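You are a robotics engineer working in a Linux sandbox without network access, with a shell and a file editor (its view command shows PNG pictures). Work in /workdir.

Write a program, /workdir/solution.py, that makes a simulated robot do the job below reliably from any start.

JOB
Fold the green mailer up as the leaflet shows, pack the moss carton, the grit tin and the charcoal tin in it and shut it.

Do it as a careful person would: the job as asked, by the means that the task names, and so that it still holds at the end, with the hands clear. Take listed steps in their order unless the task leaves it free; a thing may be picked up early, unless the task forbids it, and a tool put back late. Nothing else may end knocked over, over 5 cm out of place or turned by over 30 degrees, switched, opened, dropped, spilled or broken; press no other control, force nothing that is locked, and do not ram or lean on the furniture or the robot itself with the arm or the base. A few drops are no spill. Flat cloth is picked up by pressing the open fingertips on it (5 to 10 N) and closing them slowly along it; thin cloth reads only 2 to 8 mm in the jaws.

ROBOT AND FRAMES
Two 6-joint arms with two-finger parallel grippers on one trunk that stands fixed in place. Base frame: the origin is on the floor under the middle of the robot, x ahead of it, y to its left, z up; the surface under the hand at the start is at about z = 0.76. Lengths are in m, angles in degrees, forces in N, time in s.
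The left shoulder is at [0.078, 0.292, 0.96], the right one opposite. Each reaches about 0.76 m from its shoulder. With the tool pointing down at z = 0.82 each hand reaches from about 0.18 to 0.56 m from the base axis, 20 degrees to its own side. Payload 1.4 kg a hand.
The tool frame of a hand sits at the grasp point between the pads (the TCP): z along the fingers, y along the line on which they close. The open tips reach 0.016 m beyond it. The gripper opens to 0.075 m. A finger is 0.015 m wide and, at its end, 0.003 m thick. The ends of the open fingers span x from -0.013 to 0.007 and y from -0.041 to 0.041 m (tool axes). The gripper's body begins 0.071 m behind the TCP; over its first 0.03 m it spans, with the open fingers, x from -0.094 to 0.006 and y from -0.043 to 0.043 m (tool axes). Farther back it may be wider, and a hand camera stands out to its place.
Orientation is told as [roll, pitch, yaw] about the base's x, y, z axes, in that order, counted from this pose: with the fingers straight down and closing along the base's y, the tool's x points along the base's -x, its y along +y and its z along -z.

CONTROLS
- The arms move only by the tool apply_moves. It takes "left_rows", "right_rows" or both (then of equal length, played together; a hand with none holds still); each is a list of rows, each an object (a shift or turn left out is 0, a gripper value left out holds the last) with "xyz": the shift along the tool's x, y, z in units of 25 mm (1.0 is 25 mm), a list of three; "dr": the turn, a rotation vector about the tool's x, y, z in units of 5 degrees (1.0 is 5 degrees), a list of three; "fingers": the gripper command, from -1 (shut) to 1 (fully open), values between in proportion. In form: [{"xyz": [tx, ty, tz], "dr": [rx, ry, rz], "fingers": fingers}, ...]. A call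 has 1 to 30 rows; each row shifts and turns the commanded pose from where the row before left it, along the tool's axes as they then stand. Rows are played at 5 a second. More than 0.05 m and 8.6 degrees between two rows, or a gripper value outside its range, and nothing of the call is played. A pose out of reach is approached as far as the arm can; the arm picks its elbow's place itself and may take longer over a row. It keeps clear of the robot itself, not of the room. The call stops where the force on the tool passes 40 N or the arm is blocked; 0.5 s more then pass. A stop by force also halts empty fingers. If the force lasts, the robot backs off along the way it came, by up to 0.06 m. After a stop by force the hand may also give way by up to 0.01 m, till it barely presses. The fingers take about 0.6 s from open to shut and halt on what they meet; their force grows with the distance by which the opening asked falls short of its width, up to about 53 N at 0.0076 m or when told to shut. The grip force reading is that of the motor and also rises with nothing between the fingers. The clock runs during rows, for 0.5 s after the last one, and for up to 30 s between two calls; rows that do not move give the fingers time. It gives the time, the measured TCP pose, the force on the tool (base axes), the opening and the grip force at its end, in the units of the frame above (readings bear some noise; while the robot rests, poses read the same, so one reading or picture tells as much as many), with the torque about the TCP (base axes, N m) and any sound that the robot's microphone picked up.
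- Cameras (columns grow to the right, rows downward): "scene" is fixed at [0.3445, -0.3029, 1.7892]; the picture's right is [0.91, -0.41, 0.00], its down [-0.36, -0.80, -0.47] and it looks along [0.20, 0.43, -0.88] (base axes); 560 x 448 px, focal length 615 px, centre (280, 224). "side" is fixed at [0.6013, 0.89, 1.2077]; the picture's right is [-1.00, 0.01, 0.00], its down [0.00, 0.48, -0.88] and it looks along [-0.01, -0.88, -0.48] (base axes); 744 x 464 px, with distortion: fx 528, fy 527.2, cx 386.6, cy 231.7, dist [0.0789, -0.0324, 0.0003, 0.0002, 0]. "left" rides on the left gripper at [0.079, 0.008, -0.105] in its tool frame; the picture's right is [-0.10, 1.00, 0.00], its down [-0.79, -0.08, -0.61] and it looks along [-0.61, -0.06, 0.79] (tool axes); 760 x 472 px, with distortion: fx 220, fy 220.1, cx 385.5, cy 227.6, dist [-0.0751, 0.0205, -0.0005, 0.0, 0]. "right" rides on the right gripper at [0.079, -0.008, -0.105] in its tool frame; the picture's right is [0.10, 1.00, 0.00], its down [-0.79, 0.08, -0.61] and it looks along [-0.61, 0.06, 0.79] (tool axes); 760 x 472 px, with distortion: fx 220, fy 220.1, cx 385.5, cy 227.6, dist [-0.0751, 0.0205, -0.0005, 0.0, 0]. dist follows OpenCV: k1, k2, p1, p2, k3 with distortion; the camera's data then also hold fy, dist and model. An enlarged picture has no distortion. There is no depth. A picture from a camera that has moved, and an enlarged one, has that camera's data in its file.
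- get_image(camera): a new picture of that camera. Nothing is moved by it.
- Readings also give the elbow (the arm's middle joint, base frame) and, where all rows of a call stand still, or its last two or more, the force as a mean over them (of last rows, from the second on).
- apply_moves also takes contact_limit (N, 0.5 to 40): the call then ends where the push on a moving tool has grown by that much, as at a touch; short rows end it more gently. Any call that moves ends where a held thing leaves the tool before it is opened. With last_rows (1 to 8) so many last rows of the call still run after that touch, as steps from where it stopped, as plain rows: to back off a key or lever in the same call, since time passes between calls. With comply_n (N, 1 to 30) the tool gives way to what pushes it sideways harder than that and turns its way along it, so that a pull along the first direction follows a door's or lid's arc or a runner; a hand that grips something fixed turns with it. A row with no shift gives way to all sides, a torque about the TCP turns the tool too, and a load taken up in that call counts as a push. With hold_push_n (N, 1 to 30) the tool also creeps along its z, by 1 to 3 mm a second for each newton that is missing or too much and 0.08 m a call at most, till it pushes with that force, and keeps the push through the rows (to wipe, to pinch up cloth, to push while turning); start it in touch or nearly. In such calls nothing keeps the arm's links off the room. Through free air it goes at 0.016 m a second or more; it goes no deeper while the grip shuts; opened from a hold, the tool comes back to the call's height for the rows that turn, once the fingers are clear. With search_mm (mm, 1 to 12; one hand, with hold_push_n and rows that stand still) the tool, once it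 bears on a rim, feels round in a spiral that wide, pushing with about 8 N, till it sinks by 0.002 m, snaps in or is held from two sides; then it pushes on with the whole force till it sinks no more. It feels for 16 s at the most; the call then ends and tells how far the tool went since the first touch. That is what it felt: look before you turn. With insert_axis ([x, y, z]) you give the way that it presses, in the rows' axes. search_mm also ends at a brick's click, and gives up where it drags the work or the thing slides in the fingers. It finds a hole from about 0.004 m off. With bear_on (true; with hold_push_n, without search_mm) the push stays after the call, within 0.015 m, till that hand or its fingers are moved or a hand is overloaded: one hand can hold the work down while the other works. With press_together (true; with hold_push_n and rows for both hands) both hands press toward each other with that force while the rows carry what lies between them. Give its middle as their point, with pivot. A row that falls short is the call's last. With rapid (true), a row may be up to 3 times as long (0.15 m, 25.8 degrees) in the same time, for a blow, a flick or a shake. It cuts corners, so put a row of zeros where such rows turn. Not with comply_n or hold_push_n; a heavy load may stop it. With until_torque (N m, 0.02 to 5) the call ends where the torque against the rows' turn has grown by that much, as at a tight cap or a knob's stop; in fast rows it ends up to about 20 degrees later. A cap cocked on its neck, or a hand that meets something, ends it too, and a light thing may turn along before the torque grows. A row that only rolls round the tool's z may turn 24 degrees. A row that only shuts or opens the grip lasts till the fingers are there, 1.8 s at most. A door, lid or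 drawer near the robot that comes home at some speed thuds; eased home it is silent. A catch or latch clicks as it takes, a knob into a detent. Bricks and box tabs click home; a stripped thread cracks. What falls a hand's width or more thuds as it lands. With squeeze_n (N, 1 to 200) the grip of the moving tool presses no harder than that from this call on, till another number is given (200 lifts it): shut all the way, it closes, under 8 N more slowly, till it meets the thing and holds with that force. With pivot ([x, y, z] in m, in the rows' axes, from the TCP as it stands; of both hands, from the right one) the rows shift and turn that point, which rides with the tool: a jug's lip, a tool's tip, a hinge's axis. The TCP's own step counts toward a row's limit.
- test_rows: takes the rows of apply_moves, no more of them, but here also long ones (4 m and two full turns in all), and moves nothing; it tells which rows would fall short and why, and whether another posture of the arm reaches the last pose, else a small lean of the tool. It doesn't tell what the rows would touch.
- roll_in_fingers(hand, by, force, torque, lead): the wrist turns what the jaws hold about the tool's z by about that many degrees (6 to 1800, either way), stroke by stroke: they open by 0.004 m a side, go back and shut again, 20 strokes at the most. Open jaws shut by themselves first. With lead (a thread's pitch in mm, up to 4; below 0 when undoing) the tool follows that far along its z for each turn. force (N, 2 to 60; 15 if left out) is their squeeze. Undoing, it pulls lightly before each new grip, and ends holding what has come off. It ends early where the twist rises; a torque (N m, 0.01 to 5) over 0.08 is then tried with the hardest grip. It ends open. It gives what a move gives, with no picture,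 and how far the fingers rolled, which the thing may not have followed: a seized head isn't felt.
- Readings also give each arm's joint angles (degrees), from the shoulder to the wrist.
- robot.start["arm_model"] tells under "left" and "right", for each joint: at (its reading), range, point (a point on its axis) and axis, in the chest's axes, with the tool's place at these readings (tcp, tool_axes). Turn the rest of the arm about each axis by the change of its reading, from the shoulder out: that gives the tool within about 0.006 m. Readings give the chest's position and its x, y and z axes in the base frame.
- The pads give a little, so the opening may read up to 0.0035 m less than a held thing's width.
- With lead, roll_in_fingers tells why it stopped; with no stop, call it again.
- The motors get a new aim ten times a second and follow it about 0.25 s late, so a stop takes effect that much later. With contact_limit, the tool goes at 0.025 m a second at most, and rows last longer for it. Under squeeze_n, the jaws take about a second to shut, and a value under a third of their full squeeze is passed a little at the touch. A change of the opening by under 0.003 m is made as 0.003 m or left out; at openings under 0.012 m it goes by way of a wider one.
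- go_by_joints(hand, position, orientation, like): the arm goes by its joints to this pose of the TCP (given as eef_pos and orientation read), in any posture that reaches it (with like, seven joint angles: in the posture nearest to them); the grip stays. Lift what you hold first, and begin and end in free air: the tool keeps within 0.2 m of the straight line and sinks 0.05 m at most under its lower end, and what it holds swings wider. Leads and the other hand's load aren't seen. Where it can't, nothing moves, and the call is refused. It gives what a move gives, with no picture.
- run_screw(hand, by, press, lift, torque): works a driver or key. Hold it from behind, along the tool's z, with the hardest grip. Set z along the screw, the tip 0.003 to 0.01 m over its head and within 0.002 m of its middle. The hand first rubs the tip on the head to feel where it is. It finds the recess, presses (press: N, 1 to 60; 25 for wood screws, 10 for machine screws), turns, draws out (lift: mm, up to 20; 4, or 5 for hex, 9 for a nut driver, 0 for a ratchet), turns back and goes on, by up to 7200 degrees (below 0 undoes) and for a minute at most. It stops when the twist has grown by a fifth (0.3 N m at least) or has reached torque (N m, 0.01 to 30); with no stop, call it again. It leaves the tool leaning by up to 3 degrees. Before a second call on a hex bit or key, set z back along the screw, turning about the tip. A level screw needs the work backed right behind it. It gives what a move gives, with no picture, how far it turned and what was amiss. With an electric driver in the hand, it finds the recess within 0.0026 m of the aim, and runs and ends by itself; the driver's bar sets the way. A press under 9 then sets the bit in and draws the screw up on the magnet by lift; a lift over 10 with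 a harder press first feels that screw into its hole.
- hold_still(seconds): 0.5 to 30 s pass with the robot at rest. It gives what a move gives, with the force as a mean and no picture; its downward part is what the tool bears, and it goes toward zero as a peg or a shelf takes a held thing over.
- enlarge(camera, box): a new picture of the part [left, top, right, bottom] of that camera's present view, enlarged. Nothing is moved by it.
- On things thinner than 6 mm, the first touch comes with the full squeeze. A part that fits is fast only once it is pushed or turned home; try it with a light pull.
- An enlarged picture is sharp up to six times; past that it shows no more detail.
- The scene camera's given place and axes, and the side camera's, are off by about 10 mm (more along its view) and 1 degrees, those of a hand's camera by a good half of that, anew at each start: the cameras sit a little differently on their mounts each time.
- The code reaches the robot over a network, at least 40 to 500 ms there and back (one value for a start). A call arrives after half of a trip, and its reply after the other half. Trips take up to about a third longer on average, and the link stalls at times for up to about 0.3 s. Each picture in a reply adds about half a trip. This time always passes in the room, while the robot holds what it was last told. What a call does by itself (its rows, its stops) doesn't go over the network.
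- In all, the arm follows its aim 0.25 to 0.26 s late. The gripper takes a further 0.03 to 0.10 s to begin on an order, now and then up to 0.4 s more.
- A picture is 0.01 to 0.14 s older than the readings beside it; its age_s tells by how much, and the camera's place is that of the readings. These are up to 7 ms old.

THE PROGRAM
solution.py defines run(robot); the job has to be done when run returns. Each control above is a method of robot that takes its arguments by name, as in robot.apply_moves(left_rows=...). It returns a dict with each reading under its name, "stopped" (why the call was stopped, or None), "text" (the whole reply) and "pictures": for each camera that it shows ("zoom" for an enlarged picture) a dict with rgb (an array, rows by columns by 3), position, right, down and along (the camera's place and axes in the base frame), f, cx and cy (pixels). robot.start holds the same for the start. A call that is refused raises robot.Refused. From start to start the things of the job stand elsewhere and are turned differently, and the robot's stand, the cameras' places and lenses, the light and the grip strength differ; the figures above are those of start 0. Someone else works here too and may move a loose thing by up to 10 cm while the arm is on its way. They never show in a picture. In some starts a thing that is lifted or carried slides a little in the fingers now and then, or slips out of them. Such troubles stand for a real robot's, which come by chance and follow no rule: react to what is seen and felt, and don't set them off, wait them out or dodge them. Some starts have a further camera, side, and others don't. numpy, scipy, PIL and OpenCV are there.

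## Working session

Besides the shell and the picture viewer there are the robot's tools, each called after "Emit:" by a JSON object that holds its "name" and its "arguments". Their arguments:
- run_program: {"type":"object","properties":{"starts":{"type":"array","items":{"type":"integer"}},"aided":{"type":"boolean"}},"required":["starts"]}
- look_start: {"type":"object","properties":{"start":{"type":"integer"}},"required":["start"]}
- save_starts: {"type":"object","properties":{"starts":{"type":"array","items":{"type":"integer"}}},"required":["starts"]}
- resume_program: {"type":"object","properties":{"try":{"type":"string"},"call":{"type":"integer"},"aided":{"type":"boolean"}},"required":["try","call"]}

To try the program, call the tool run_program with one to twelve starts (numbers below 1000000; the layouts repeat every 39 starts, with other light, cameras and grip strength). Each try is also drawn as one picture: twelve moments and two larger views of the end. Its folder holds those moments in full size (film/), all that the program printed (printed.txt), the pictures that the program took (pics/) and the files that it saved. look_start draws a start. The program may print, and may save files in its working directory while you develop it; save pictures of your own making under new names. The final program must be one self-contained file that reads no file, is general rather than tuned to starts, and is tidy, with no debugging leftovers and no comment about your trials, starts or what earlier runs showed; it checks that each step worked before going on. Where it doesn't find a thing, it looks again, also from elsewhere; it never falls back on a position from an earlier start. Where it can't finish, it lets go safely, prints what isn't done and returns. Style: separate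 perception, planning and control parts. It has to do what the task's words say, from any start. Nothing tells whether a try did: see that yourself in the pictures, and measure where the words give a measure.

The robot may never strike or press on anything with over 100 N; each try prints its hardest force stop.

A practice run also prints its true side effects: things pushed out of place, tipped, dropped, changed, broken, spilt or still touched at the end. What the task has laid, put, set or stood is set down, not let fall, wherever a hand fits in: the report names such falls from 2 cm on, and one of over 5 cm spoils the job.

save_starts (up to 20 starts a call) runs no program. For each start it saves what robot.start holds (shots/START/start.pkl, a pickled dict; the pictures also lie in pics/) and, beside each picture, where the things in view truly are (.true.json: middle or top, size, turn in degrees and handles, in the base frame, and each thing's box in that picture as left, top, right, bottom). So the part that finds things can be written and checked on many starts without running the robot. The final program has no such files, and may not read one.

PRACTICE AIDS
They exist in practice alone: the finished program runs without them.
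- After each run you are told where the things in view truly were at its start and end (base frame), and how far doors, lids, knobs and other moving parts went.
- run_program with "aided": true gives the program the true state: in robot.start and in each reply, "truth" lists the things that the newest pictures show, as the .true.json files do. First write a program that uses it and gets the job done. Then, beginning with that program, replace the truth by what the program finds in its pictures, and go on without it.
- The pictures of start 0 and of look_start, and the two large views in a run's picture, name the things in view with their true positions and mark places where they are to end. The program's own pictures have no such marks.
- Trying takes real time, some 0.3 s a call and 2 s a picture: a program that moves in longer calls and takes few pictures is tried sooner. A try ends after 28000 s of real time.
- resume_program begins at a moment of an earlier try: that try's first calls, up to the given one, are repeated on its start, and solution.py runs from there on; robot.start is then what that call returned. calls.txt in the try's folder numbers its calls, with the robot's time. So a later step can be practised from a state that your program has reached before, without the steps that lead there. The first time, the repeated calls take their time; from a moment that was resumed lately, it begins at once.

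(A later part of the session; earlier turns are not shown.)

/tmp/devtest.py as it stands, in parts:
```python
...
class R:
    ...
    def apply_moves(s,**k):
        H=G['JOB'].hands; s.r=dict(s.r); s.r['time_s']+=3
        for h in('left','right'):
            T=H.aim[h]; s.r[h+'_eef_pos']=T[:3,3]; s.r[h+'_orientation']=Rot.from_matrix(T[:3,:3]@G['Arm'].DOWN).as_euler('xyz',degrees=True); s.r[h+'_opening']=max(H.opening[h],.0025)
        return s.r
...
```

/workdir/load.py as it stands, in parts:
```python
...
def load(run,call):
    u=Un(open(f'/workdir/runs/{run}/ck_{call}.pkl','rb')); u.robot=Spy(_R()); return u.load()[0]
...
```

```bash
cd /workdir; cat src/b_per2.py; cat load.py; cat dev.py; cat mk
```

```text
class Slabs:
    """The panels as solids between planes, for casting rays at the mailer."""

    def __init__(self):
        count = 2 + max(len(panel.outline) for panel in PANELS.values())
        rows = []
        for panel in PANELS.values():
            middles = (panel.outline + np.roll(panel.outline, -1, 0)) / 2 + 0.0006 * panel.normals
            cut = np.min([other.outside(middles) for other in PANELS.values()], 0) > 0
            planes = np.r_[[[*Z, CARD / 2, 0], [*-Z, CARD / 2, 0]], np.c_[panel.normals, panel.reach, cut]]
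            rows.append(planes[np.arange(count) % len(planes)])
        rows = np.stack(rows, 1)
        self.normals, self.reach, self.cut = rows[..., :3], rows[..., 3], rows[..., 4] > 0

    def cast(self, mailer, eye, targets):
        """For rays to targets: the share of the way to the first panel, that panel, and if it shows green."""
        frames = np.array(list(mailer.frames.values()))
        normals = rotate(frames, self.normals)
        gaps = (self.reach + (normals * (frames[:, :3, 3] - eye)).sum(-1)).astype(np.float32)
        rates = normals.astype(np.float32) @ (targets - eye).astype(np.float32).T + 1e-12
        shares = gaps[..., None] / rates
        entries = np.where(rates < 0, shares, -1)
        entry, leave = entries.max(0), np.where(rates > 0, shares, np.inf).min(0)
        entry[(entry > leave) | (entry < 0)] = np.inf
        panel, rays = entry.argmin(0), np.arange(len(targets))
        share = entry[panel, rays]
        return share, panel, np.isfinite(share) & ~self.cut[entries[:, panel, rays].argmax(0), panel]


SLABS = Slabs()


class Borders:
    """The places in a picture at which a model of the mailer has green card next to something else."""

    def __init__(self, view, pose, mailer, radius, among=slice(None)):
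        eye = pose[:3, 3]
        index = np.arange(len(EDGES.points))[among]
        far = index[EDGES.cut[index] & ~EDGES.slot[index]]
        far, index = np.arange(len(index) + len(far)) >= len(index), np.r_[index, far]
        frames = np.array(list(mailer.frames.values()))[EDGES.panel[index]]
        facing = np.sign(((eye - frames[:, :3, 3]) * frames[:, :3, 2]).sum(1))
        local = EDGES.points[index] + np.where(far, -facing, facing)[:, None] * Z * CARD / 2
        points = carry(frames, local)
        seen = view.sees(points, pose) & (unit(points - eye) @ pose[:3, 2] > 0.4)
        index, far, frames, local, points = (part[seen] for part in (index, far, frames, local, points))
        tangents = rotate(frames, np.cross(Z, EDGES.normals[index]))
        across = np.cross(points - eye, tangents)
        slant = norm(across) / norm(points - eye)
        across *= np.where((across * rotate(frames, EDGES.normals[index])).sum(1) < 0, -1, 1)[:, None]
        across *= 1.6 / view.focal[0] / np.maximum(slant, 0.3)[:, None]
        share, panel, green = (part.reshape(3, -1) for part in SLABS.cast(
            mailer, eye, np.r_[points, points - across, points + across]))
        green[2] &= ~(EDGES.slot[index] & (panel[2] == 0))
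        own = np.where(green[1], panel[1], panel[2]) == EDGES.panel[index]
        keep = (share[0] > 1 - 0.002 / norm(points - eye)) & (green[1] != green[2]) & ~(far & own) & (slant > 0.3)
        outward = unit(across) * np.where(green[1], 1, -1)[:, None]
        self.panel, self.local = EDGES.panel[index][keep], local[keep]
        self.normal = self.pixels = np.zeros((0, 2))
        self.found = np.zeros(0, bool)
        if keep.any():
            profiles = Profiles(view, pose, points[keep], tangents[keep], outward[keep], radius)
            inside = profiles.read(view.greenness, -2)
            fits = (inside > 0.2) & (profiles.read(view.greenness, 1.3) < 0.75 * inside)
            contrast = profiles.fall(view.excess) / np.exp(profiles.read(view.light, 0).mean(1, keepdims=True))
            self.pixels, strength = profiles.best(np.sqrt(np.maximum(contrast, 0)) * fits)
            self.normal, self.found = profiles.normal, (strength > 0.2) & view.framed(self.pixels)

    def misses(self, view, pose, mailer):
        """By how many pixels a state of the mailer misses the borders that were found."""
        frames = np.array(list(mailer.frames.values()))[self.panel]
        return ((view.pixels(carry(frames, self.local), pose) - self.pixels) * self.normal).sum(1)[self.found]

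    def support(self, view, pose, mailer, tolerance):
        """How many of the borders are where the model has them."""
        return np.exp(-(self.misses(view, pose, mailer) / tolerance) ** 2 / 2).sum()


def family(name):
    """A panel and all that hang on it."""
    return [name, *(member for child, panel in PANELS.items() if panel.parent == name for member in family(child))]


class Sighting:
    """A state of the mailer, fitted to pictures, and how well it agrees with them."""

    def __init__(self, views, mailer):
        self.views, self.mailer, self.poses = views, mailer, [view.pose for view in views]
        self.doubt, self.score, self.agreement = {}, 0., 0.

    def evidence(self, mailer, radius, among=slice(None)):
        """The numbers of borders that the pictures bear out, and of those that they should show."""
        borders = [(Borders(view, pose, mailer, radius, among), view, pose) for view, pose in zip(self.views, self.poses)]
        return np.sum([(part.support(view, pose, mailer, radius / 2), len(part.found)) for part, view, pose in borders], 0)

    def scan(self, name, low, high):
        """Try a crease at all angles in a range and keep the best."""
        among = np.flatnonzero(np.isin(EDGES.panel, [list(PANELS).index(member) for member in family(name)]))
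        among = among[::1 + len(among) // 110]
        expected = self.mailer.angles[name]
        self.mailer = max((self.mailer.folded({name: angle}) for angle in [expected, *np.arange(low, high + 1, 6)]),
                          key=lambda state: self.evidence(state, 7, among) @ [1, -0.3]
                          - min(abs(state.angles[name] - expected) / 5, 6))

    def refine(self, spreads, place, radii):
        """Fit the pose, the creases and the hand cameras' small errors."""
        start, names = self.mailer, list(spreads)
        spread = np.r_[place, place, 250 * place, list(spreads.values()), np.ravel([view.doubt for view in self.views])]

        def state(x):
            mailer = Mailer(start.pose @ frame(turn(Z, x[2]), [x[0], x[1], 0]), start.angles | {
                name: start.angles[name] + change for name, change in zip(names, x[3:])})
            return mailer, [view.pose @ motion(error) for view, error in zip(self.views, x[3 + len(names):].reshape(-1, 6))]

        def match(x, radius):
            mailer, poses = state(x)
            borders = [Borders(view, pose, mailer, radius) for view, pose in zip(self.views, poses)]

            def distances(y):
                mailer, poses = state(y)
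                return np.concatenate([part.misses(*seen, mailer) for part, *seen in zip(borders, self.views, poses)])

            return distances

        x, information, _ = align(match, spread, radii)
        self.mailer, self.poses = state(x)
        self.doubt = dict(zip(names, np.sqrt(np.diag(np.linalg.inv(information)))[3:]))
        borne_out, shown = self.evidence(self.mailer, 3)
        self.score, self.agreement = borne_out - 0.3 * shown, borne_out / max(shown, 60)


def relocated(view, mailer, shrink=4, border=36):
    """The mailer, shifted and turned to where its outline covers most green in a picture."""
    green = cv2.resize(np.where(view.greenness > 0.2, 1, -1).astype(np.float32), None,
                       fx=1 / shrink, fy=1 / shrink, interpolation=cv2.INTER_AREA)
    centres, radii = view.blockers
    sizes = radii * view.focal[0] / norm(centres - view.pose[:3, 3])
    for pixel, size in zip(np.round(view.pixels(centres) / shrink).astype(int).tolist(), sizes / shrink):
        cv2.circle(green, pixel, int(size + 1), 0, -1)
    padded = np.pad(green, border)

    def placed(yaw):
        turned = mailer.moved(mailer.pose @ frame(turn(Z, yaw)))
        shape = np.zeros_like(green)
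        for name, pose in turned.frames.items():
            corners = (view.pixels(carry(pose, PANELS[name].outline)) + 0.5) / shrink - 0.5
            cv2.fillConvexPoly(shape, np.round(corners * 16).astype(np.int32), 1, shift=4)
        scores = cv2.matchTemplate(padded, shape, cv2.TM_CCORR) - 0.5 * norm(np.moveaxis(
            np.indices((2 * border + 1,) * 2) - border, 0, 2)) - 0.3 * abs(yaw)
        middle = turned.at(20, 0, 50)
        slopes = (view.pixels(middle + 0.01 * np.array([X, Y])) - view.pixels(middle)) / 0.01
        offset = np.array(np.unravel_index(scores.argmax(), scores.shape))[::-1] - border
        return scores.max(), turned.moved(frame(place=[*np.linalg.solve(slopes.T, offset * shrink), 0]) @ turned.pose)

    for yaws in (range(-30, 31, 6), range(-9, 10, 3), (-2, 0, 2)):
        mailer = max(map(placed, yaws), key=lambda result: result[0])[1]
    return mailer


LARGE = ('back', 'lid', 'tuck')


def sight_mailer(views, expected, spreads, ranges):
    """The likeliest state of the mailer; the first view is from above.

    spreads tell how far creases may be from their expected angles; some may be anywhere in ranges.
    """
    def fitted(start):
        sighting = Sighting(views, start)
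        for large, radii in ((True, (16, 11, 7)), (False, (8, 6, 4, 3))):
            for name in ranges:
                if (name in LARGE) == large:
                    sighting.scan(name, *ranges[name])
            sighting.refine({name: spread for name, spread in spreads.items() if name in LARGE or not large},
                            0.008 if large else 0.004, radii)
        return sighting

    best = fitted(expected)
    for start in (best.mailer, expected):
        moved = relocated(views[0], start)
        if norm(moved.at(0, 80) - best.mailer.at(0, 80)) + norm(moved.at(0, -80) - best.mailer.at(0, -80)) > 0.01:
            best = max(best, fitted(expected.moved(moved.pose)), key=lambda sighting: sighting.score)
        if best.agreement > 0.7:
            break
    if norm(best.mailer.pose[:3, 3] - expected.pose[:3, 3]) > 0.005:
        best = max(best, fitted(expected.moved(best.mailer.pose)), key=lambda sighting: sighting.score)
    return best
# offline: from load import *; job=load('062_start9',256); L=looks('062_start9')
import sys,pickle,glob,io,os,json
_src=''.join(open(f).read() for f in sorted(glob.glob('/workdir/src/*.py')))
LAST='';CHECK='';PEEK=[];CKPT=False;LIMIT=1e9
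exec(_src+open('/workdir/dev.py').read().replace("open('log.txt','a')","sys.stdout"))
sight_mailer=_sight; locate_good=_locate; Hands.follow=_follow
from scipy.spatial.transform import Rotation as Rot
from PIL import Image
class _R:
    start={}; Refused=Exception
def load(run,call):
    u=Un(open(f'/workdir/runs/{run}/ck_{call}.pkl','rb')); u.robot=Spy(_R()); return u.load()[0]
def looks(run):
    f=open(f'/workdir/runs/{run}/looks.pkl','rb'); L=[]
    while True:
        try: L.append(pickle.load(f))
        except EOFError: return L
def picture(run,tag):
    n,c=tag; F=sorted(glob.glob(f'/workdir/runs/{run}/pics/*.png')); calls=[l.split() for l in open(f'/workdir/runs/{run}/calls.txt')]
    k=[int(x[0]) for x in calls if x[-1] in('get_image','enlarge')]; F=[f for f in F if not os.path.basename(f).startswith('000')]
    f=F[k.index(n)-(len(k)-len(F))]; assert c in f,(f,tag); d=json.load(open(f[:-4]+'.json')); d['rgb']=np.array(Image.open(f).convert('RGB')); return d
def views_of(run,k):
    V=[]
    for i,(tag,pose,bl) in enumerate(k['views']):
        v=View(picture(run,tag)); v.pose=pose; v.blockers=bl
        if tag[1] in SIDE: v.doubt=np.r_[[0.002]*3,[0.5]*3]
        V.append(v)
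    return V
def angles_of(R,m):
    R=m.pose[:3,:3].T@R@Arm.DOWN; a=Rot.from_matrix(R).as_euler('YXZ',degrees=True); return np.round([-a[0],a[1],a[2]]).astype(int).tolist()
def clear(p,st,other=None,n=4):
    arm=p.arms[st.hand]
    for i,(w,P) in enumerate(zip(st.ways,st.poses)):
        T={}; q=arm.joints_at(P); c,r=arm.balls(q,w.opening); aim=arm.motor_aim(P,w.push,w.point)
        for nm,f in w.mailer.frames.items():
            l=(c-f[:3,3])@f[:3,:3]; g=np.hypot(np.maximum(PANELS[nm].outside(l),0),l[...,2])-CARD/2-r
            T[ab(nm)+'/f']=g[:FINGERS].min(); T[ab(nm)]=g[FINGERS:].min()
        log(i,np.round(carry(inverse(w.mailer.pose),w.place)*1000).astype(int),'lee %.0f off %.0f'%(arm.leeway(aim),1000*norm((arm.forward(aim)-arm.forward(q-arm.offsets))[:3,3])),' '.join('%s=%.0f'%(k,T[k]*1000) for k in sorted(T,key=T.get)[:n]))


# ---- dev hooks ----
import pickle,io,base64,zlib,traceback,time
np.set_printoptions(suppress=True,linewidth=220,precision=1)
_log=open('log.txt','a')
def log(*a): _log.write(' '.join(map(str,a))+'\n'); _log.flush()
SHORT={'front wall':'front','back wall':'back','lid':'lid','tuck flap':'tuck'}
for _h in SIDE:
    for _a,_b in (('front ear',)*2,('back ear',)*2,('outer wall','outer'),('wall top','top'),('inner wall','inner'),('lid wing','wing')): SHORT[f'{_h} {_a}']=f'{_h} {_b}'
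def ab(n): return ''.join(w[0] for w in n.split()) if ' ' in n else n[:2].upper()
def show(A): return ' '.join(('%s=%.1f' if n in('lid','back') and A.get('lid',0)>70 else '%s=%.0f')%(ab(n),a) for n,a in A.items() if abs(a)>=1.5)
class Spy:
    def __init__(s,r,n=0): s.r=r; s.n=n; s.start=r.start; s.Refused=r.Refused; s.truth={}; s.t=0; s.pic=None; s.note(r.start)
    def note(s,x):
        for t in x.get('truth',[]): s.truth[t['name']]=t
        s.t=x.get('time_s',s.t)
        if x.get('pictures'): s.pic=list(x['pictures'].values())[0]
    def __getattr__(s,name):
        def f(**k):
            x=getattr(s.r,name)(**k); s.n+=1; s.note(x)
            if name in('apply_moves','hold_still'):
                for k2 in x:
                    if k2 not in('text','pictures','truth','stopped','time_s') and not k2.startswith(('left','right','chest','stopped')): log('   KEY',s.n,k2,x[k2])
                for l in x['text'].split('\n'):
                    if not l.startswith(('left_','right_','time_s','chest','left joints','right joints')): log('   TXT',s.n,l[:200])
            return x
        return f
class Pk(pickle.Pickler):
    def persistent_id(s,o):
        if isinstance(o,Spy): return '@robot'
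        if isinstance(o,type) and globals().get(o.__name__) is o: return o.__name__
class Un(pickle.Unpickler):
    def persistent_load(s,p): return s.robot if p=='@robot' else globals()[p]
_send=Hands.send
def send(s,**k):
    r=_send(s,**k)
    if r: log('   STOP',s.robot.n,r[:150],*[(h[0],np.round(s.reading[h+'_wrist_force']).tolist(),s.push[h].round().tolist()) for h in SIDE])
    return r
Hands.send=send
BIAS=False
def bias(s,h): return np.round(1000*(s.arms[h].aim_behind(s.read_pose(h),s.reading[h+'_wrist_force'],s.reading[h+'_moment'])-s.aim[h])[:3,3]).astype(int)
_follow=Hands.follow
def follow(s,*st,**k):
    try: _follow(s,*st,**k)
    finally:
        for x in st:
            w=x.ways[-1]; B=inverse((w.mailer or JOB.mailer).pose); fn=[f.name for f in traceback.extract_stack()][-3:-1]
            tr=''
            if PEEK and fn[-1] in PEEK:
                s.robot.truth={}; JOB.close_up(JOB.mailer.at(20,0,50),80); m,miss,t=JOB.true_mailer()
                tr='| box %s %.0f %s'%((B@m.pose)[:2,3]*1000,yaw_of(B@m.pose),show({n:a for n,a in m.angles.items() if ab(n) not in miss and not any(n in side_parts(h) for h in JOB.latched)}))
            log('   %d %s %s'%(s.robot.n,fn[-1],x.hand[0]),np.round(carry(B,w.place)*1000).astype(int),'err',rotate(B,s.tip(x.hand,w.point)-carry(x.poses[-1],w.point))*1000,'P',rotate(B,s.force(x.hand,w.point)),'op %.1f'%(1000*s.width(x.hand)),*(['B',bias(s,x.hand)] if BIAS else []),tr)
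Hands.follow=follow
_sight=sight_mailer
def sight_mailer(views,expected,spreads,ranges):
    r=_sight(views,expected,spreads,ranges); JOB.last=r.agreement; m,miss,t=JOB.true_mailer()
    pickle.dump(dict(call=JOB.hands.robot.n,views=[(v.tag,v.pose,v.blockers) for v in views],truth=(m.pose,m.angles),expected=(expected.pose,expected.angles),got=(r.mailer.pose,r.mailer.angles),spreads=spreads,ranges=ranges,missing=miss),open('looks.pkl','ab'))
    return r
_view=Hands.view
def view(s,c,box=None):
    v=_view(s,c,box); v.tag=(s.robot.n,c if box is None else 'zoom'); return v
Hands.view=view
_locate=locate_good
def locate_good(views,name,pose,room,mailer):
    p,q=_locate(views,name,pose,room,mailer); t=JOB.hands.robot.truth.get(name); I=inverse(mailer.pose)
    log('    good',name[:4],len(views),'q%.2f'%q,np.round(carry(I,p[:3,3])[:2]*1000),'%.0f'%wrap(yaw_of(I@p),180),*(['err',(p[:2,3]-carry(JOB.gauge,t['centre'])[:2])*1000,'%.0f'%wrap(yaw_of(p)-t['yaw'],180),'z%.0f'%(1000*(t['foot_top_z'][0]-TABLE)),t['tilt']] if t else []))
    return p,q
class DevJob(Job):
    gauge=np.eye(4)
    def true_mailer(s):
        R=s.hands.robot; t=R.truth.get('green mailer')
        pose=s.gauge@on_table(*t['centre'][:2],t['yaw']+90) if t else s.mailer.pose
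        A={SHORT[n[13:]]:t['now'] for n,t in R.truth.items() if n[13:] in SHORT and 'now' in t}
        return Mailer(pose,s.mailer.angles|A),[ab(n) for n in s.mailer.angles if n not in A],t
    def survey(s):
        R=s.hands.robot; Job.survey(s); t=R.truth.get('green mailer')
        if t: s.gauge=s.mailer.pose@inverse(on_table(*t['centre'][:2],t['yaw']+90)); log('  gauge',difference(on_table(*t['centre'][:2],t['yaw']+90),s.mailer.pose)*[1e3,1e3,1e3,1,1,1],'table %.3f %.3f'%(s.room.front,s.room.left))
    def look(s,*a):
        R=s.hands.robot; R.truth={}; e=s.mailer
        try: Job.look(s,*a)
        finally:
            m,miss,t=s.true_mailer(); d=difference(m.pose,s.mailer.pose); A=s.mailer.angles
            E=' '.join('%s=%.0f%s'%(ab(n),A[n],'?' if ab(n) in miss else '(%.0f)'%m.angles[n] if abs(m.angles[n]-A[n])>3 else '') for n in A if (abs(A[n])>3 or abs(m.angles[n])>3) and not(any(n in side_parts(h) for h in s.latched) and abs(m.angles[n]-A[n])<4))
            log('%d %.0fs LOOK ag%.2f'%(R.n,R.t,s.last),np.round(s.mailer.pose[:2,3]*1000).astype(int),'%.0f'%yaw_of(s.mailer.pose),'e%.1f/%.1f'%(norm(d[:2])*1000,d[5]) if t else 'e?','mv%.0f'%(s.mailer.distance(e.pose)*1000),'TILT%s'%t['tilt'] if t and t['tilt'] else '',E)
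    def recover(s): log('  RECOVER',s.hands.robot.n); Job.recover(s)
    def attempt(s,step):
        R=s.hands.robot; s.hands.reading={k:v for k,v in s.hands.reading.items() if k not in('pictures','truth')}
        if R.t>LIMIT or step.goal.startswith(LAST): raise Over
        if CKPT:
            V=s.views; s.views=[]; k=vars(s.scene).copy()
            for n in('excess','greenness','light'): setattr(s.scene,n,None)
            s.scene.rgb=np.zeros(s.scene.rgb.shape,bool)
            with open(f'ck_{R.n}.pkl','wb') as f: Pk(f).dump((s,R.n))
            vars(s.scene).update(k); s.views=V
        log('==',step.goal,R.n,'%.0fs'%R.t,'real %.0f'%(time.time()-T0)); act=step.action
        def action():
            try: act()
            except Trouble as e: log('FAILED',R.n,repr(e)[:160],[f.name for f in traceback.extract_tb(e.__traceback__)][1:]); raise
        return Job.attempt(s,step._replace(action=action))
_Job=Job
def run(robot):
    global JOB,T0,print
    spy=Spy(robot); T0=time.time(); print=lambda *a:None
    if CHECK:
        u=Un(io.BytesIO(zlib.decompress(base64.b64decode(CHECK)))); u.robot=spy; JOB,spy.n=u.load(); JOB.hands.reading=robot.start
    else: JOB=DevJob(spy)
    try: JOB.work(); JOB.release(); log('DONE',spy.n,'%.0fs'%spy.t,'real %.0f'%(time.time()-T0))
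    except Over: log('OVER',spy.n,'%.0fs'%spy.t,'real %.0f'%(time.time()-T0))
    except Exception as e: log('GAVE UP',repr(e) if isinstance(e,Trouble) else traceback.format_exc()[-900:])
#!/usr/bin/env python3
# ./mk final | ./mk "goal to stop before"|end LIMIT_S [run-prefix call] [-q]
import sys,glob,base64,zlib,os
a=[x for x in sys.argv[1:] if x!='-q']; s=''.join(open(f).read() for f in sorted(glob.glob('src/*.py')))
if a[0]!='final':
    ck=''
    if len(a)>2:
        f=glob.glob(f'runs/{a[2]}*/ck_{a[3]}.pkl')[0]; ck=base64.b64encode(zlib.compress(open(f,'rb').read())).decode(); print(f)
    peek=[] if '-q' in sys.argv else ['latch','roll_over','bend_tuck','curl_wing','shut']
    s+=f'\nLAST={a[0]!r}\nLIMIT={a[1]}\nPEEK={peek}\nCKPT=True\nCHECK={ck!r}\n'+open('dev.py').read()+(open('exp.py').read() if os.path.exists('exp.py') else '')
compile(s,'solution.py','exec'); open('solution.py','w').write(s)
```

```bash
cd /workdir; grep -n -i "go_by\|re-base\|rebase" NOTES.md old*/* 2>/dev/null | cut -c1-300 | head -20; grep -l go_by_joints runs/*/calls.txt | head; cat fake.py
```

```text
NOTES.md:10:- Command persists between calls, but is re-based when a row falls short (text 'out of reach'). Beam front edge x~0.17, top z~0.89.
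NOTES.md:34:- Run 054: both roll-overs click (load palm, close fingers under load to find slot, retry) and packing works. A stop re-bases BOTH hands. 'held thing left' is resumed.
# offline kinematic stand-in: python3 fake.py STARTS [-v] [-e] [-mSEED]
import sys,pickle,time,traceback,glob
exec(''.join(open(f).read() for f in sorted(glob.glob('src/*.py'))))
from scipy.spatial.transform import Rotation as Rot
np.set_printoptions(suppress=True,linewidth=200,precision=1)
L=pickle.load(open('layouts.pkl','rb')); V='-v' in sys.argv; SEED=[int(a[2:]) for a in sys.argv if a.startswith('-m')]
def angles_of(R,m):
    R=m.pose[:3,:3].T@R@Arm.DOWN; a=Rot.from_matrix(R).as_euler('YXZ',degrees=True); return np.round([-a[0],a[1],a[2]]).astype(int).tolist()
class FakeHands(Hands):
    t=0; thing=.0025
    def put(s,h,T,op):
        e=Rot.from_matrix(T[:3,:3]@Arm.DOWN).as_euler('xyz',degrees=True); s.reading=dict(s.reading); s.reading.update({h+'_orientation':e,h+'_eef_pos':T[:3,3],h+'_opening':max(op,s.thing)})
    def view(s,*a): return None
    def find_aims(s,*a): pass
    def play(s,steps,rest=2,**o):
        s.t+=.2*(max(map(len,steps.values()))+rest)+.8
        for h,a in steps.items():
            for q,op in a:
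                T=s.arms[h].forward(q); d=difference(s.aim[h],T); assert norm(d[:3])<.05 and norm(d[3:])<8.6,d
                s.aim[h]=T; s.opening[h]=op
            s.put(h,T,op)
    def follow(s,*st,**k):
        Hands.follow(s,*st,**k)
        if any(x.ways[-1].point is PALM for x in st): s.clicks+=2
        for x in st: a=s.arms[x.hand]; q=a.joints_at(x.poses[-1]); s.put(x.hand,a.forward(q-a.SAG*sum(a.torques(q,-x.ways[-1].push))),x.ways[-1].opening)
def locate_good(v,n,p,*a): j.hands.thing=GOODS[n][1]; return p,1
class FakeJob(Job):
    def look(s,*a,**k):
        if not s.hands.laden: s.hands.thing=.0025
    def find_goods(s): pass
    def survey(s):
        for h in SIDE: s.park(h)
        s.mailer=Mailer(s.lay['blank']); s.planner.room=Room(s.lay['front'],s.lay['left']); s.room.tray=s.lay['tray']; s.hands.cameras['scene']=1
        s.room.goods={n:frame(turn(Z,y),[*c[:2],.726]) for n,(c,y) in s.lay['goods'].items()}
        g=np.random.default_rng([*SEED,st])
        while SEED:
            m=s.mailer.moved(frame(place=[*unit(g.normal(0,1,2))*g.uniform(.04,.1),0])@s.mailer.pose@frame(turn(Z,g.normal(0,10)))); o=EDGES.placed(m,Z)[0]
            if s.room.clearance(m)>0 and m.pose[0,3]>s.room.front+.06 and o[:,0].max()<s.room.front+.55 and o[:,1].max()<s.room.left+.02: s.mailer=m; break
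    def go(s,hand,pose,*a,**k):
        Job.go(s,hand,pose,*a,**k)
    def approach(s,st):
        if V: print('    ',st.hand[0],np.round(carry(inverse(s.mailer.pose),st.ways[1].place)*1000),angles_of(st.rotation,s.mailer),'m %.1f'%(st.margin*1000))
        s.worst=min(s.worst,st.margin); Job.approach(s,st)
    def pick_up(s,n,st): s.worst=min(s.worst,st.margin); return Job.pick_up(s,n,st)
    def put_down(s,n,st,k): s.worst=min(s.worst,st.margin); s.note+='' if k else '*'; return Job.put_down(s,n,st,k)
    def attempt(s,step):
        s.worst=.099; t=time.time(); s.note=''; act=step.action
        def action():
            try: act()
            except Trouble as e:
                s.note+='!'+traceback.extract_tb(sys.exc_info()[2])[-2].name+':'+traceback.extract_tb(sys.exc_info()[2])[-1].name
                if '-e' in sys.argv:
                    for a in CALLS[-2:]: P('  !',step.goal,a[0],explain(s.planner,*a))
                raise
        if V: P(step.goal)
        r=Job.attempt(s,step._replace(action=action)); t=time.time()-t
        if s.note or s.worst<-.003 or t>6: out.append('%s%s%s%s'%(''.join(w[0] for w in step.goal.split() if w!='the')[:4],s.note,'' if s.worst>-.003 else '%.0f'%(s.worst*1000),'/%.0fs'%t if t>6 else ''))
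        return r
def explain(p,hand,ways,choices,other=None):
    arm=p.arms[hand]; R=choices[0]; T={}
    for i,w in enumerate(ways):
        P=w.poses(R); q=arm.joints_at(P); T[i,'reach']=np.minimum(arm.leeway(arm.motor_aim(P,w.push,w.point)),arm.leeway(q))/1000-.005
        q=np.nan_to_num(q); c,r=arm.balls(q,w.opening); need=r+p.keep
        for n,b in zip(['table','beam','bench','rtab','leaf','tray'],[p.room.table]+p.room.around+p.room.on_tray):
            T[i,n]=(b.gaps(c)-need)[:,FINGERS if 'table' in w.touch and n in('table','tray') else 0:].min(1)
        for n,f in w.mailer.frames.items():
            l=(c-f[:3,3])@f[:3,:3]; g=np.hypot(np.maximum(PANELS[n].outside(l),0),l[...,2])-CARD/2-need
            if n not in w.touch: T[i,n+'/f']=g[:,:FINGERS].min(1)
            T[i,n]=g[:,FINGERS:].min(1)
        if other is not None: T[i,'arm']=sphere_gaps(c,r,*other)-p.APART
    K=list(T); M=np.array([T[k] for k in K]); b=M.min(0).argmax()
    return 'best %s: '%angles_of(R[b],ways[0].mailer)+' '.join('%d:%s=%.0f'%(*K[i],M[i,b]*1000) for i in np.argsort(M[:,b])[:5])
_st=Planner.strokes; CALLS=[]
def strokes(p,*a):
    CALLS.append(a); return _st(p,*a)
Planner.strokes=strokes
P=print
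if not V: print=lambda *a,**k:None
class R:
    def hold_still(s,seconds): j.hands.t+=seconds; return j.hands.reading
for st in map(int,sys.argv[1].split(',')):
    r=R(); r.start=pickle.load(open(f'shots/{st}/start.pkl','rb')); j=FakeJob(r); j.hands.__class__=FakeHands; j.lay=L[st]; out=[]
    try: j.work(); j.release()
    except Trouble as e: out.append('FAILED %s'%e)
    P(st,np.round(j.mailer.pose[:2,3]*1000),'%.0fs'%j.hands.t,' '.join(out),flush=True)
```

```bash
cd /workdir; cat > solution.py <<'E'
import numpy as np
np.set_printoptions(suppress=True,precision=1,linewidth=200)
def run(robot):
    P=np.array([.30,-.35,1.02])
    def rd(r): return np.r_[(np.array(r['right_eef_pos'])-P)*1000,r['right_orientation']]
    def mv(v,w=(0,0,0),n=1,rest=2): return robot.apply_moves(right_rows=[{'xyz':[x/25/n for x in v],'dr':[x/5/n for x in w]}]*n+[{}]*rest)
    def dither():
        out=[]
        for s in (1,-1):
            v=np.array([12,12,12.])*s; w=np.array([3,3,3.])*s
            mv(v,rest=1); mv((0,0,0),w,rest=1); mv((0,0,0),-w,rest=0); out.append(rd(mv(-v)))
        print('  dither',out[0],out[1],'mean',np.mean(out,0))
    def go(tag):
        r=robot.go_by_joints(hand='right',position=P.tolist(),orientation=[0,0,0]); print(tag,r['time_s'],rd(r),r['stopped'],r['text'].split('\n')[0][:200]); 
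        print('  zero rows',rd(mv((0,0,0))))
        dither()
    go('first')
    r=mv((50,50,-50),n=3); print(r['time_s']); go('from aside')
    r=mv((-50,-30,50),n=3); print(r['time_s']); go('from other side')
    r=mv((4,3,4)); print(r['time_s']); go('from near')
    mv((-60,0,240),n=10); r=mv((0,0,190),n=25); print(r['stopped'],r['time_s'],rd(r))
    r=mv((0,0,-150),n=10); print(rd(r)); r=mv((60,0,-130),n=10); print(rd(r)); dither(); go('after stop')
E
```

```text
(no output)
```

Emit:
{"name": "run_program", "arguments": {"starts": [1], "aided": true}}

```text
start 1: the program ran to its end; ended at 73 s after 65 calls; force stops 1, the hardest at 45 N; side effects: none; picture: runs/063_start1/film.png
truly, at the start (base frame, m): green mailer middle [0.292, 0.037, 0.721], turned -120.0 degrees; moss carton middle [0.368, -0.283, 0.736], turned 94.0 degrees; green mailer inside top [0.296, 0.035, 0.723], turned -120.0 degrees; grit tin middle [0.287, -0.293, 0.735], turned 102.0 degrees; charcoal tin middle [0.45, -0.274, 0.736], turned 101.0 degrees; green mailer front wall middle [0.216, 0.081, 0.721], turned to 0.0 degrees (shut 90.0, open 0.0); goods tray middle [0.368, -0.283, 0.725], turned 97.0 degrees; green mailer right outer wall middle [0.229, -0.072, 0.721], turned to -0.0 degrees (shut 90.0, open 0.0); green mailer back wall middle [0.37, -0.008, 0.721], turned to -0.0 degrees (shut 90.0, open 0.0); green mailer right front ear middle [0.159, -0.019, 0.721], turned to -0.0 degrees (shut 90.0, open 0.0); green mailer right back ear middle [0.311, -0.106, 0.721], turned to 0.0 degrees (shut 90.0, open 0.0); green mailer right wall top middle [0.212, -0.103, 0.721], turned to -0.0 degrees (shut 90.0, open 0.0); green mailer left outer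 wall middle [0.355, 0.146, 0.721], turned to -0.0 degrees (shut 90.0, open 0.0); green mailer left front ear middle [0.274, 0.18, 0.721], turned to -0.0 degrees (shut 90.0, open 0.0); green mailer left back ear middle [0.426, 0.093, 0.721], turned to 0.0 degrees (shut 90.0, open 0.0); green mailer right inner wall middle [0.194, -0.134, 0.721], turned to 0.0 degrees (shut 90.0, open 0.0)
truly, at the end (base frame, m): green mailer middle [0.292, 0.037, 0.721], turned -120.0 degrees; moss carton middle [0.368, -0.282, 0.736], turned 93.0 degrees; green mailer inside top [0.296, 0.035, 0.723], turned -120.0 degrees; grit tin middle [0.287, -0.293, 0.735], turned 102.0 degrees; charcoal tin middle [0.45, -0.274, 0.736], turned 101.0 degrees; green mailer front wall middle [0.216, 0.081, 0.721], turned to 0.0 degrees (shut 90.0, open 0.0); green mailer right outer wall middle [0.229, -0.072, 0.721], turned to -0.0 degrees (shut 90.0, open 0.0); green mailer back wall middle [0.37, -0.008, 0.721], turned to -0.0 degrees (shut 90.0, open 0.0); green mailer right front ear middle [0.159, -0.019, 0.721], turned to -0.0 degrees (shut 90.0, open 0.0); green mailer right back ear middle [0.311, -0.106, 0.721], turned to 0.0 degrees (shut 90.0, open 0.0); green mailer right wall top middle [0.212, -0.103, 0.721], turned to -0.0 degrees (shut 90.0, open 0.0); green mailer left outer wall middle [0.355, 0.146, 0.721], turned to -0.0 degrees (shut 90.0, open 0.0); green mailer left front ear middle [0.274, 0.18, 0.721], turned to -0.0 degrees (shut 90.0, open 0.0); green mailer left back ear middle [0.426, 0.093, 0.721], turned to 0.0 degrees (shut 90.0, open 0.0); green mailer right inner wall middle [0.194, -0.134, 0.721], turned to 0.0 degrees (shut 90.0, open 0.0); green mailer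 left wall top middle [0.373, 0.177, 0.721], turned to 0.0 degrees (shut 90.0, open 0.0)
truly, parts that move: green mailer front wall turns from 90 (shut) to 0 (open) degrees: 0 at the start, 0 to 0 on the way, 0 at the end; green mailer right outer wall turns from 90 (shut) to 0 (open) degrees: -0 at the start, -0 to -0 on the way, -0 at the end; green mailer back wall turns from 90 (shut) to 0 (open) degrees: -0 at the start, -0 to -0 on the way, -0 at the end; green mailer right front ear turns from 90 (shut) to 0 (open) degrees: -0 at the start, -0 to -0 on the way, -0 at the end; green mailer right back ear turns from 90 (shut) to 0 (open) degrees: 0 at the start, 0 to 0 on the way, 0 at the end; green mailer right wall top turns from 90 (shut) to 0 (open) degrees: -0 at the start, -0 to -0 on the way, -0 at the end; green mailer left outer wall turns from 90 (shut) to 0 (open) degrees: -0 at the start, -0 to -0 on the way, -0 at the end; green mailer left front ear turns from 90 (shut) to 0 (open) degrees: -0 at the start, -0 to -0 on the way, -0 at the end
first 0.9 [-1.   0.3 -0.6 -0.2 -0.1 -0.2] None time_s: 0.9
  zero rows [-0.8  0.3 -0.5 -0.3 -0.2 -0.2]
  dither [-1.4 -0.8 -1.8 -0.2 -0.2  0. ] [ 0.7 -1.7 -0.9  0.1  0.1  0.1] mean [-0.3 -1.3 -1.4 -0.1 -0.1  0.1]
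11.1
from aside 11.9 [-1.6  2.  -0.1  0.1  0.1 -0.1] None time_s: 11.9
  zero rows [-1.7  2.1  0.   0.1  0.1 -0.1]
  dither [-0.8 -1.  -1.4 -0.1  0.   0. ] [ 1.6 -2.7 -0.9  0.2  0.1  0.1] mean [ 0.4 -1.9 -1.2  0.1  0.1  0.1]
22.7
from other side 23.6 [ 1.4  0.1  1.6  0.1 -0.7  0.1] None time_s: 23.6
  zero rows [ 1.4  0.   1.5  0.1 -0.7  0.1]
  dither [-0.4 -1.7  0.5 -0.2 -0.2 -0.2] [ 0.  -0.7 -1.   0.3  0.2  0.2] mean [-0.2 -1.2 -0.3  0.   0.   0. ]
33.9
from near 34.8 [-1.2  1.1  0.1  0.2 -0.1  0. ] None time_s: 34.8
  zero rows [-0.9  1.1 -0.1  0.2 -0.1  0. ]
  dither [-1.5  0.   1.7 -0.1 -0.2 -0.1] [0.7 0.4 0.8 0.2 0.1 0. ] mean [-0.4  0.2  1.2  0.1 -0.1 -0.1]
stopped in row 13 (right hand): the force on the tool passed its limit at 45 N (the readings are from after the stop); the commanded pose is now the measured one 50.0 [  54.     0.  -263.3    3.5    3.3    0. ]
[  63.1   -5.8 -123.5    3.     2.3   -0.1]
[ 11.3 -10.3   0.1   3.    2.2  -0.1]
  dither [ 10.5 -10.7   3.2   1.9   1.3  -0.2] [-1.8 -1.7 -8.9  2.5  1.6  0. ] mean [ 4.4 -6.2 -2.8  2.2  1.5 -0.1]
after stop 64.1 [-0.1 -0.6 -1.8  0.5  0.5  0.1] None time_s: 64.1
  zero rows [ 0.   0.2 -1.4  0.4  0.4  0.1]
  dither [-1.7  1.7 -0.5 -0.2 -0.3  0. ] [ 1.6 -1.5  1.4  0.4  0.2  0.2] mean [-0.   0.1  0.5  0.1 -0.   0.1]
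```

```bash
cd /workdir; cat ed.py; python3 -c "
import pickle; s=pickle.load(open('shots/1/start.pkl','rb')); print(list(s))
L=pickle.load(open('layouts.pkl','rb'))
import numpy as np
for k,l in L.items(): print(k,np.round(l['blank'][:2,3],2),round(np.degrees(np.arctan2(l['blank'][1,0],l['blank'][0,0]))),'tray',np.round(l['tray'][:2,3],2),round(np.degrees(np.arctan2(l['tray'][1,0],l['tray'][0,0]))),'front %.2f left %.2f'%(l['front'],l['left']))
"; grep -n "STOP\|FAILED\|==" runs/062_start15/log.txt | cut -c1-260 | head -20
```

```text
import sys
def sub(f,a,b,n=1):
    f='/workdir/'+(f if '/' in f or f in('dev.py','fake.py') else 'src/'+f); s=open(f).read()
    assert s.count(a)>=1,('missing',a[:70]); assert n==0 or s.count(a)==n,('count',s.count(a),a[:70]); open(f,'w').write(s.replace(a,b))
def cut(f,a,b,new):
    f='/workdir/'+(f if f in('dev.py','fake.py') else 'src/'+f); s=open(f).read(); i=s.index(a); j=s.index(b,i+1) if b else len(s); open(f,'w').write(s[:i]+new+s[j:])
['stopped', 'text', 'time_s', 'left_eef_pos', 'left_orientation', 'left_wrist_force', 'left_moment', 'left_opening', 'left_gripper_force', 'left_joint angles', 'left_elbow', 'right_eef_pos', 'right_orientation', 'right_wrist_force', 'right_moment', 'right_opening', 'right_gripper_force', 'right_joint angles', 'right_elbow', 'chest position', 'chest axes', 'pictures', 'arm_model']
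0 [0.49 0.22] 0 tray [ 0.6 -0.1] -5 front 0.36 left 0.66
1 [0.29 0.04] -30 tray [ 0.37 -0.28] 7 front 0.18 left 0.44
2 [0.39 0.06] -24 tray [ 0.47 -0.29] -145 front 0.28 left 0.49
3 [0.34 0.12] -19 tray [ 0.45 -0.22] 56 front 0.25 left 0.54
4 [0.41 0.05] 29 tray [ 0.44 -0.3 ] 22 front 0.26 left 0.43
5 [0.35 0.24] 26 tray [ 0.4  -0.13] -150 front 0.21 left 0.58
6 [0.34 0.26] 27 tray [ 0.36 -0.16] -101 front 0.17 left 0.56
7 [0.43 0.14] 61 tray [ 0.47 -0.27] -138 front 0.26 left 0.46
8 [0.4  0.03] -21 tray [ 0.44 -0.32] -149 front 0.28 left 0.44
9 [0.45 0.12] -1 tray [ 0.46 -0.24] -20 front 0.32 left 0.49
10 [0.44 0.15] -9 tray [ 0.5  -0.29] 95 front 0.27 left 0.47
11 [0.36 0.16] -12 tray [ 0.43 -0.2 ] -120 front 0.21 left 0.55
12 [0.43 0.26] 14 tray [ 0.41 -0.2 ] -163 front 0.28 left 0.57
13 [0.36 0.22] -18 tray [ 0.38 -0.12] -28 front 0.20 left 0.64
14 [0.32 0.08] -13 tray [ 0.39 -0.31] 154 front 0.24 left 0.43
15 [0.3  0.29] -6 tray [ 0.31 -0.08] 163 front 0.18 left 0.65
16 [0.42 0.25] 34 tray [ 0.43 -0.12] -173 front 0.28 left 0.59
17 [0.42 0.24] 20 tray [ 0.46 -0.18] 85 front 0.26 left 0.58
18 [0.33 0.06] -6 tray [ 0.44 -0.32] 94 front 0.24 left 0.45
19 [0.35 0.  ] 31 tray [ 0.4  -0.29] -169 front 0.23 left 0.47
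20 [0.4 0.1] 3 tray [ 0.34 -0.27] -81 front 0.21 left 0.46
21 [0.36 0.15] 15 tray [ 0.32 -0.24] 7 front 0.17 left 0.55
22 [0.38 0.07] -4 tray [ 0.38 -0.32] -72 front 0.22 left 0.43
23 [0.46 0.2 ] 30 tray [ 0.43 -0.1 ] 161 front 0.26 left 0.60
24 [0.47 0.19] -9 tray [ 0.48 -0.19] -110 front 0.26 left 0.57
1:== find the mailer and the goods 0 0s real 0
7:== raise the front wall 36 59s real 148
44:   STOP 109 stopped in row 20 (right hand): the arm was blocked; the commanded pose is now the measured one ('l', [-0.0, -1.0, -1.0], [0.0, 0.0, 0.0]) ('r', [4.0, 4.0, -1.0], [-0.0, -0.0, -13.0])
52:FAILED 112 Bump('stopped in row 20 (right hand): the arm was blocked; the commanded pose is now the measured one') ['raise_front', 'press_on', 'follow', 'follow', 'play']
62:== raise the front wall 121 242s real 659
92:   STOP 143 stopped in row 20 (right hand): the arm was blocked; the commanded pose is now the measured one ('l', [0.0, 0.0, -1.0], [0.0, 0.0, 0.0]) ('r', [4.0, 4.0, -0.0], [-0.0, -0.0, -13.0])
100:FAILED 146 Bump('stopped in row 20 (right hand): the arm was blocked; the commanded pose is now the measured one') ['raise_front', 'press_on', 'follow', 'follow', 'play']
110:== raise the front wall 155 302s real 825
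117:   STOP 160 stopped in row 20 (right hand): the arm was blocked; the commanded pose is now the measured one ('l', [-0.0, -1.0, -0.0], [0.0, 0.0, 0.0]) ('r', [4.0, 5.0, -2.0], [-0.0, -0.0, -13.0])
125:FAILED 163 Bump('stopped in row 20 (right hand): the arm was blocked; the commanded pose is now the measured one') ['raise_front', 'press_on', 'follow', 'follow', 'play']
135:== raise the front wall 172 330s real 900
175:== set the mailer where both hands reach it 194 369s real 1014
195:FAILED 207 Trouble('the right hand has not got hold of the wall') ['set_out', 'grip']
205:== set the mailer where both hands reach it 216 405s real 1106
214:FAILED 222 Trouble('the right hand has not got hold of the wall') ['set_out', 'grip']
224:== set the mailer where both hands reach it 231 427s real 1160
233:FAILED 237 Trouble('the right hand has not got hold of the wall') ['set_out', 'grip']
243:== set the mailer where both hands reach it 246 449s real 1210
252:FAILED 252 Trouble('the right hand has not got hold of the wall') ['set_out', 'grip']
262:== set the mailer where both hands reach it 261 470s real 1260
```

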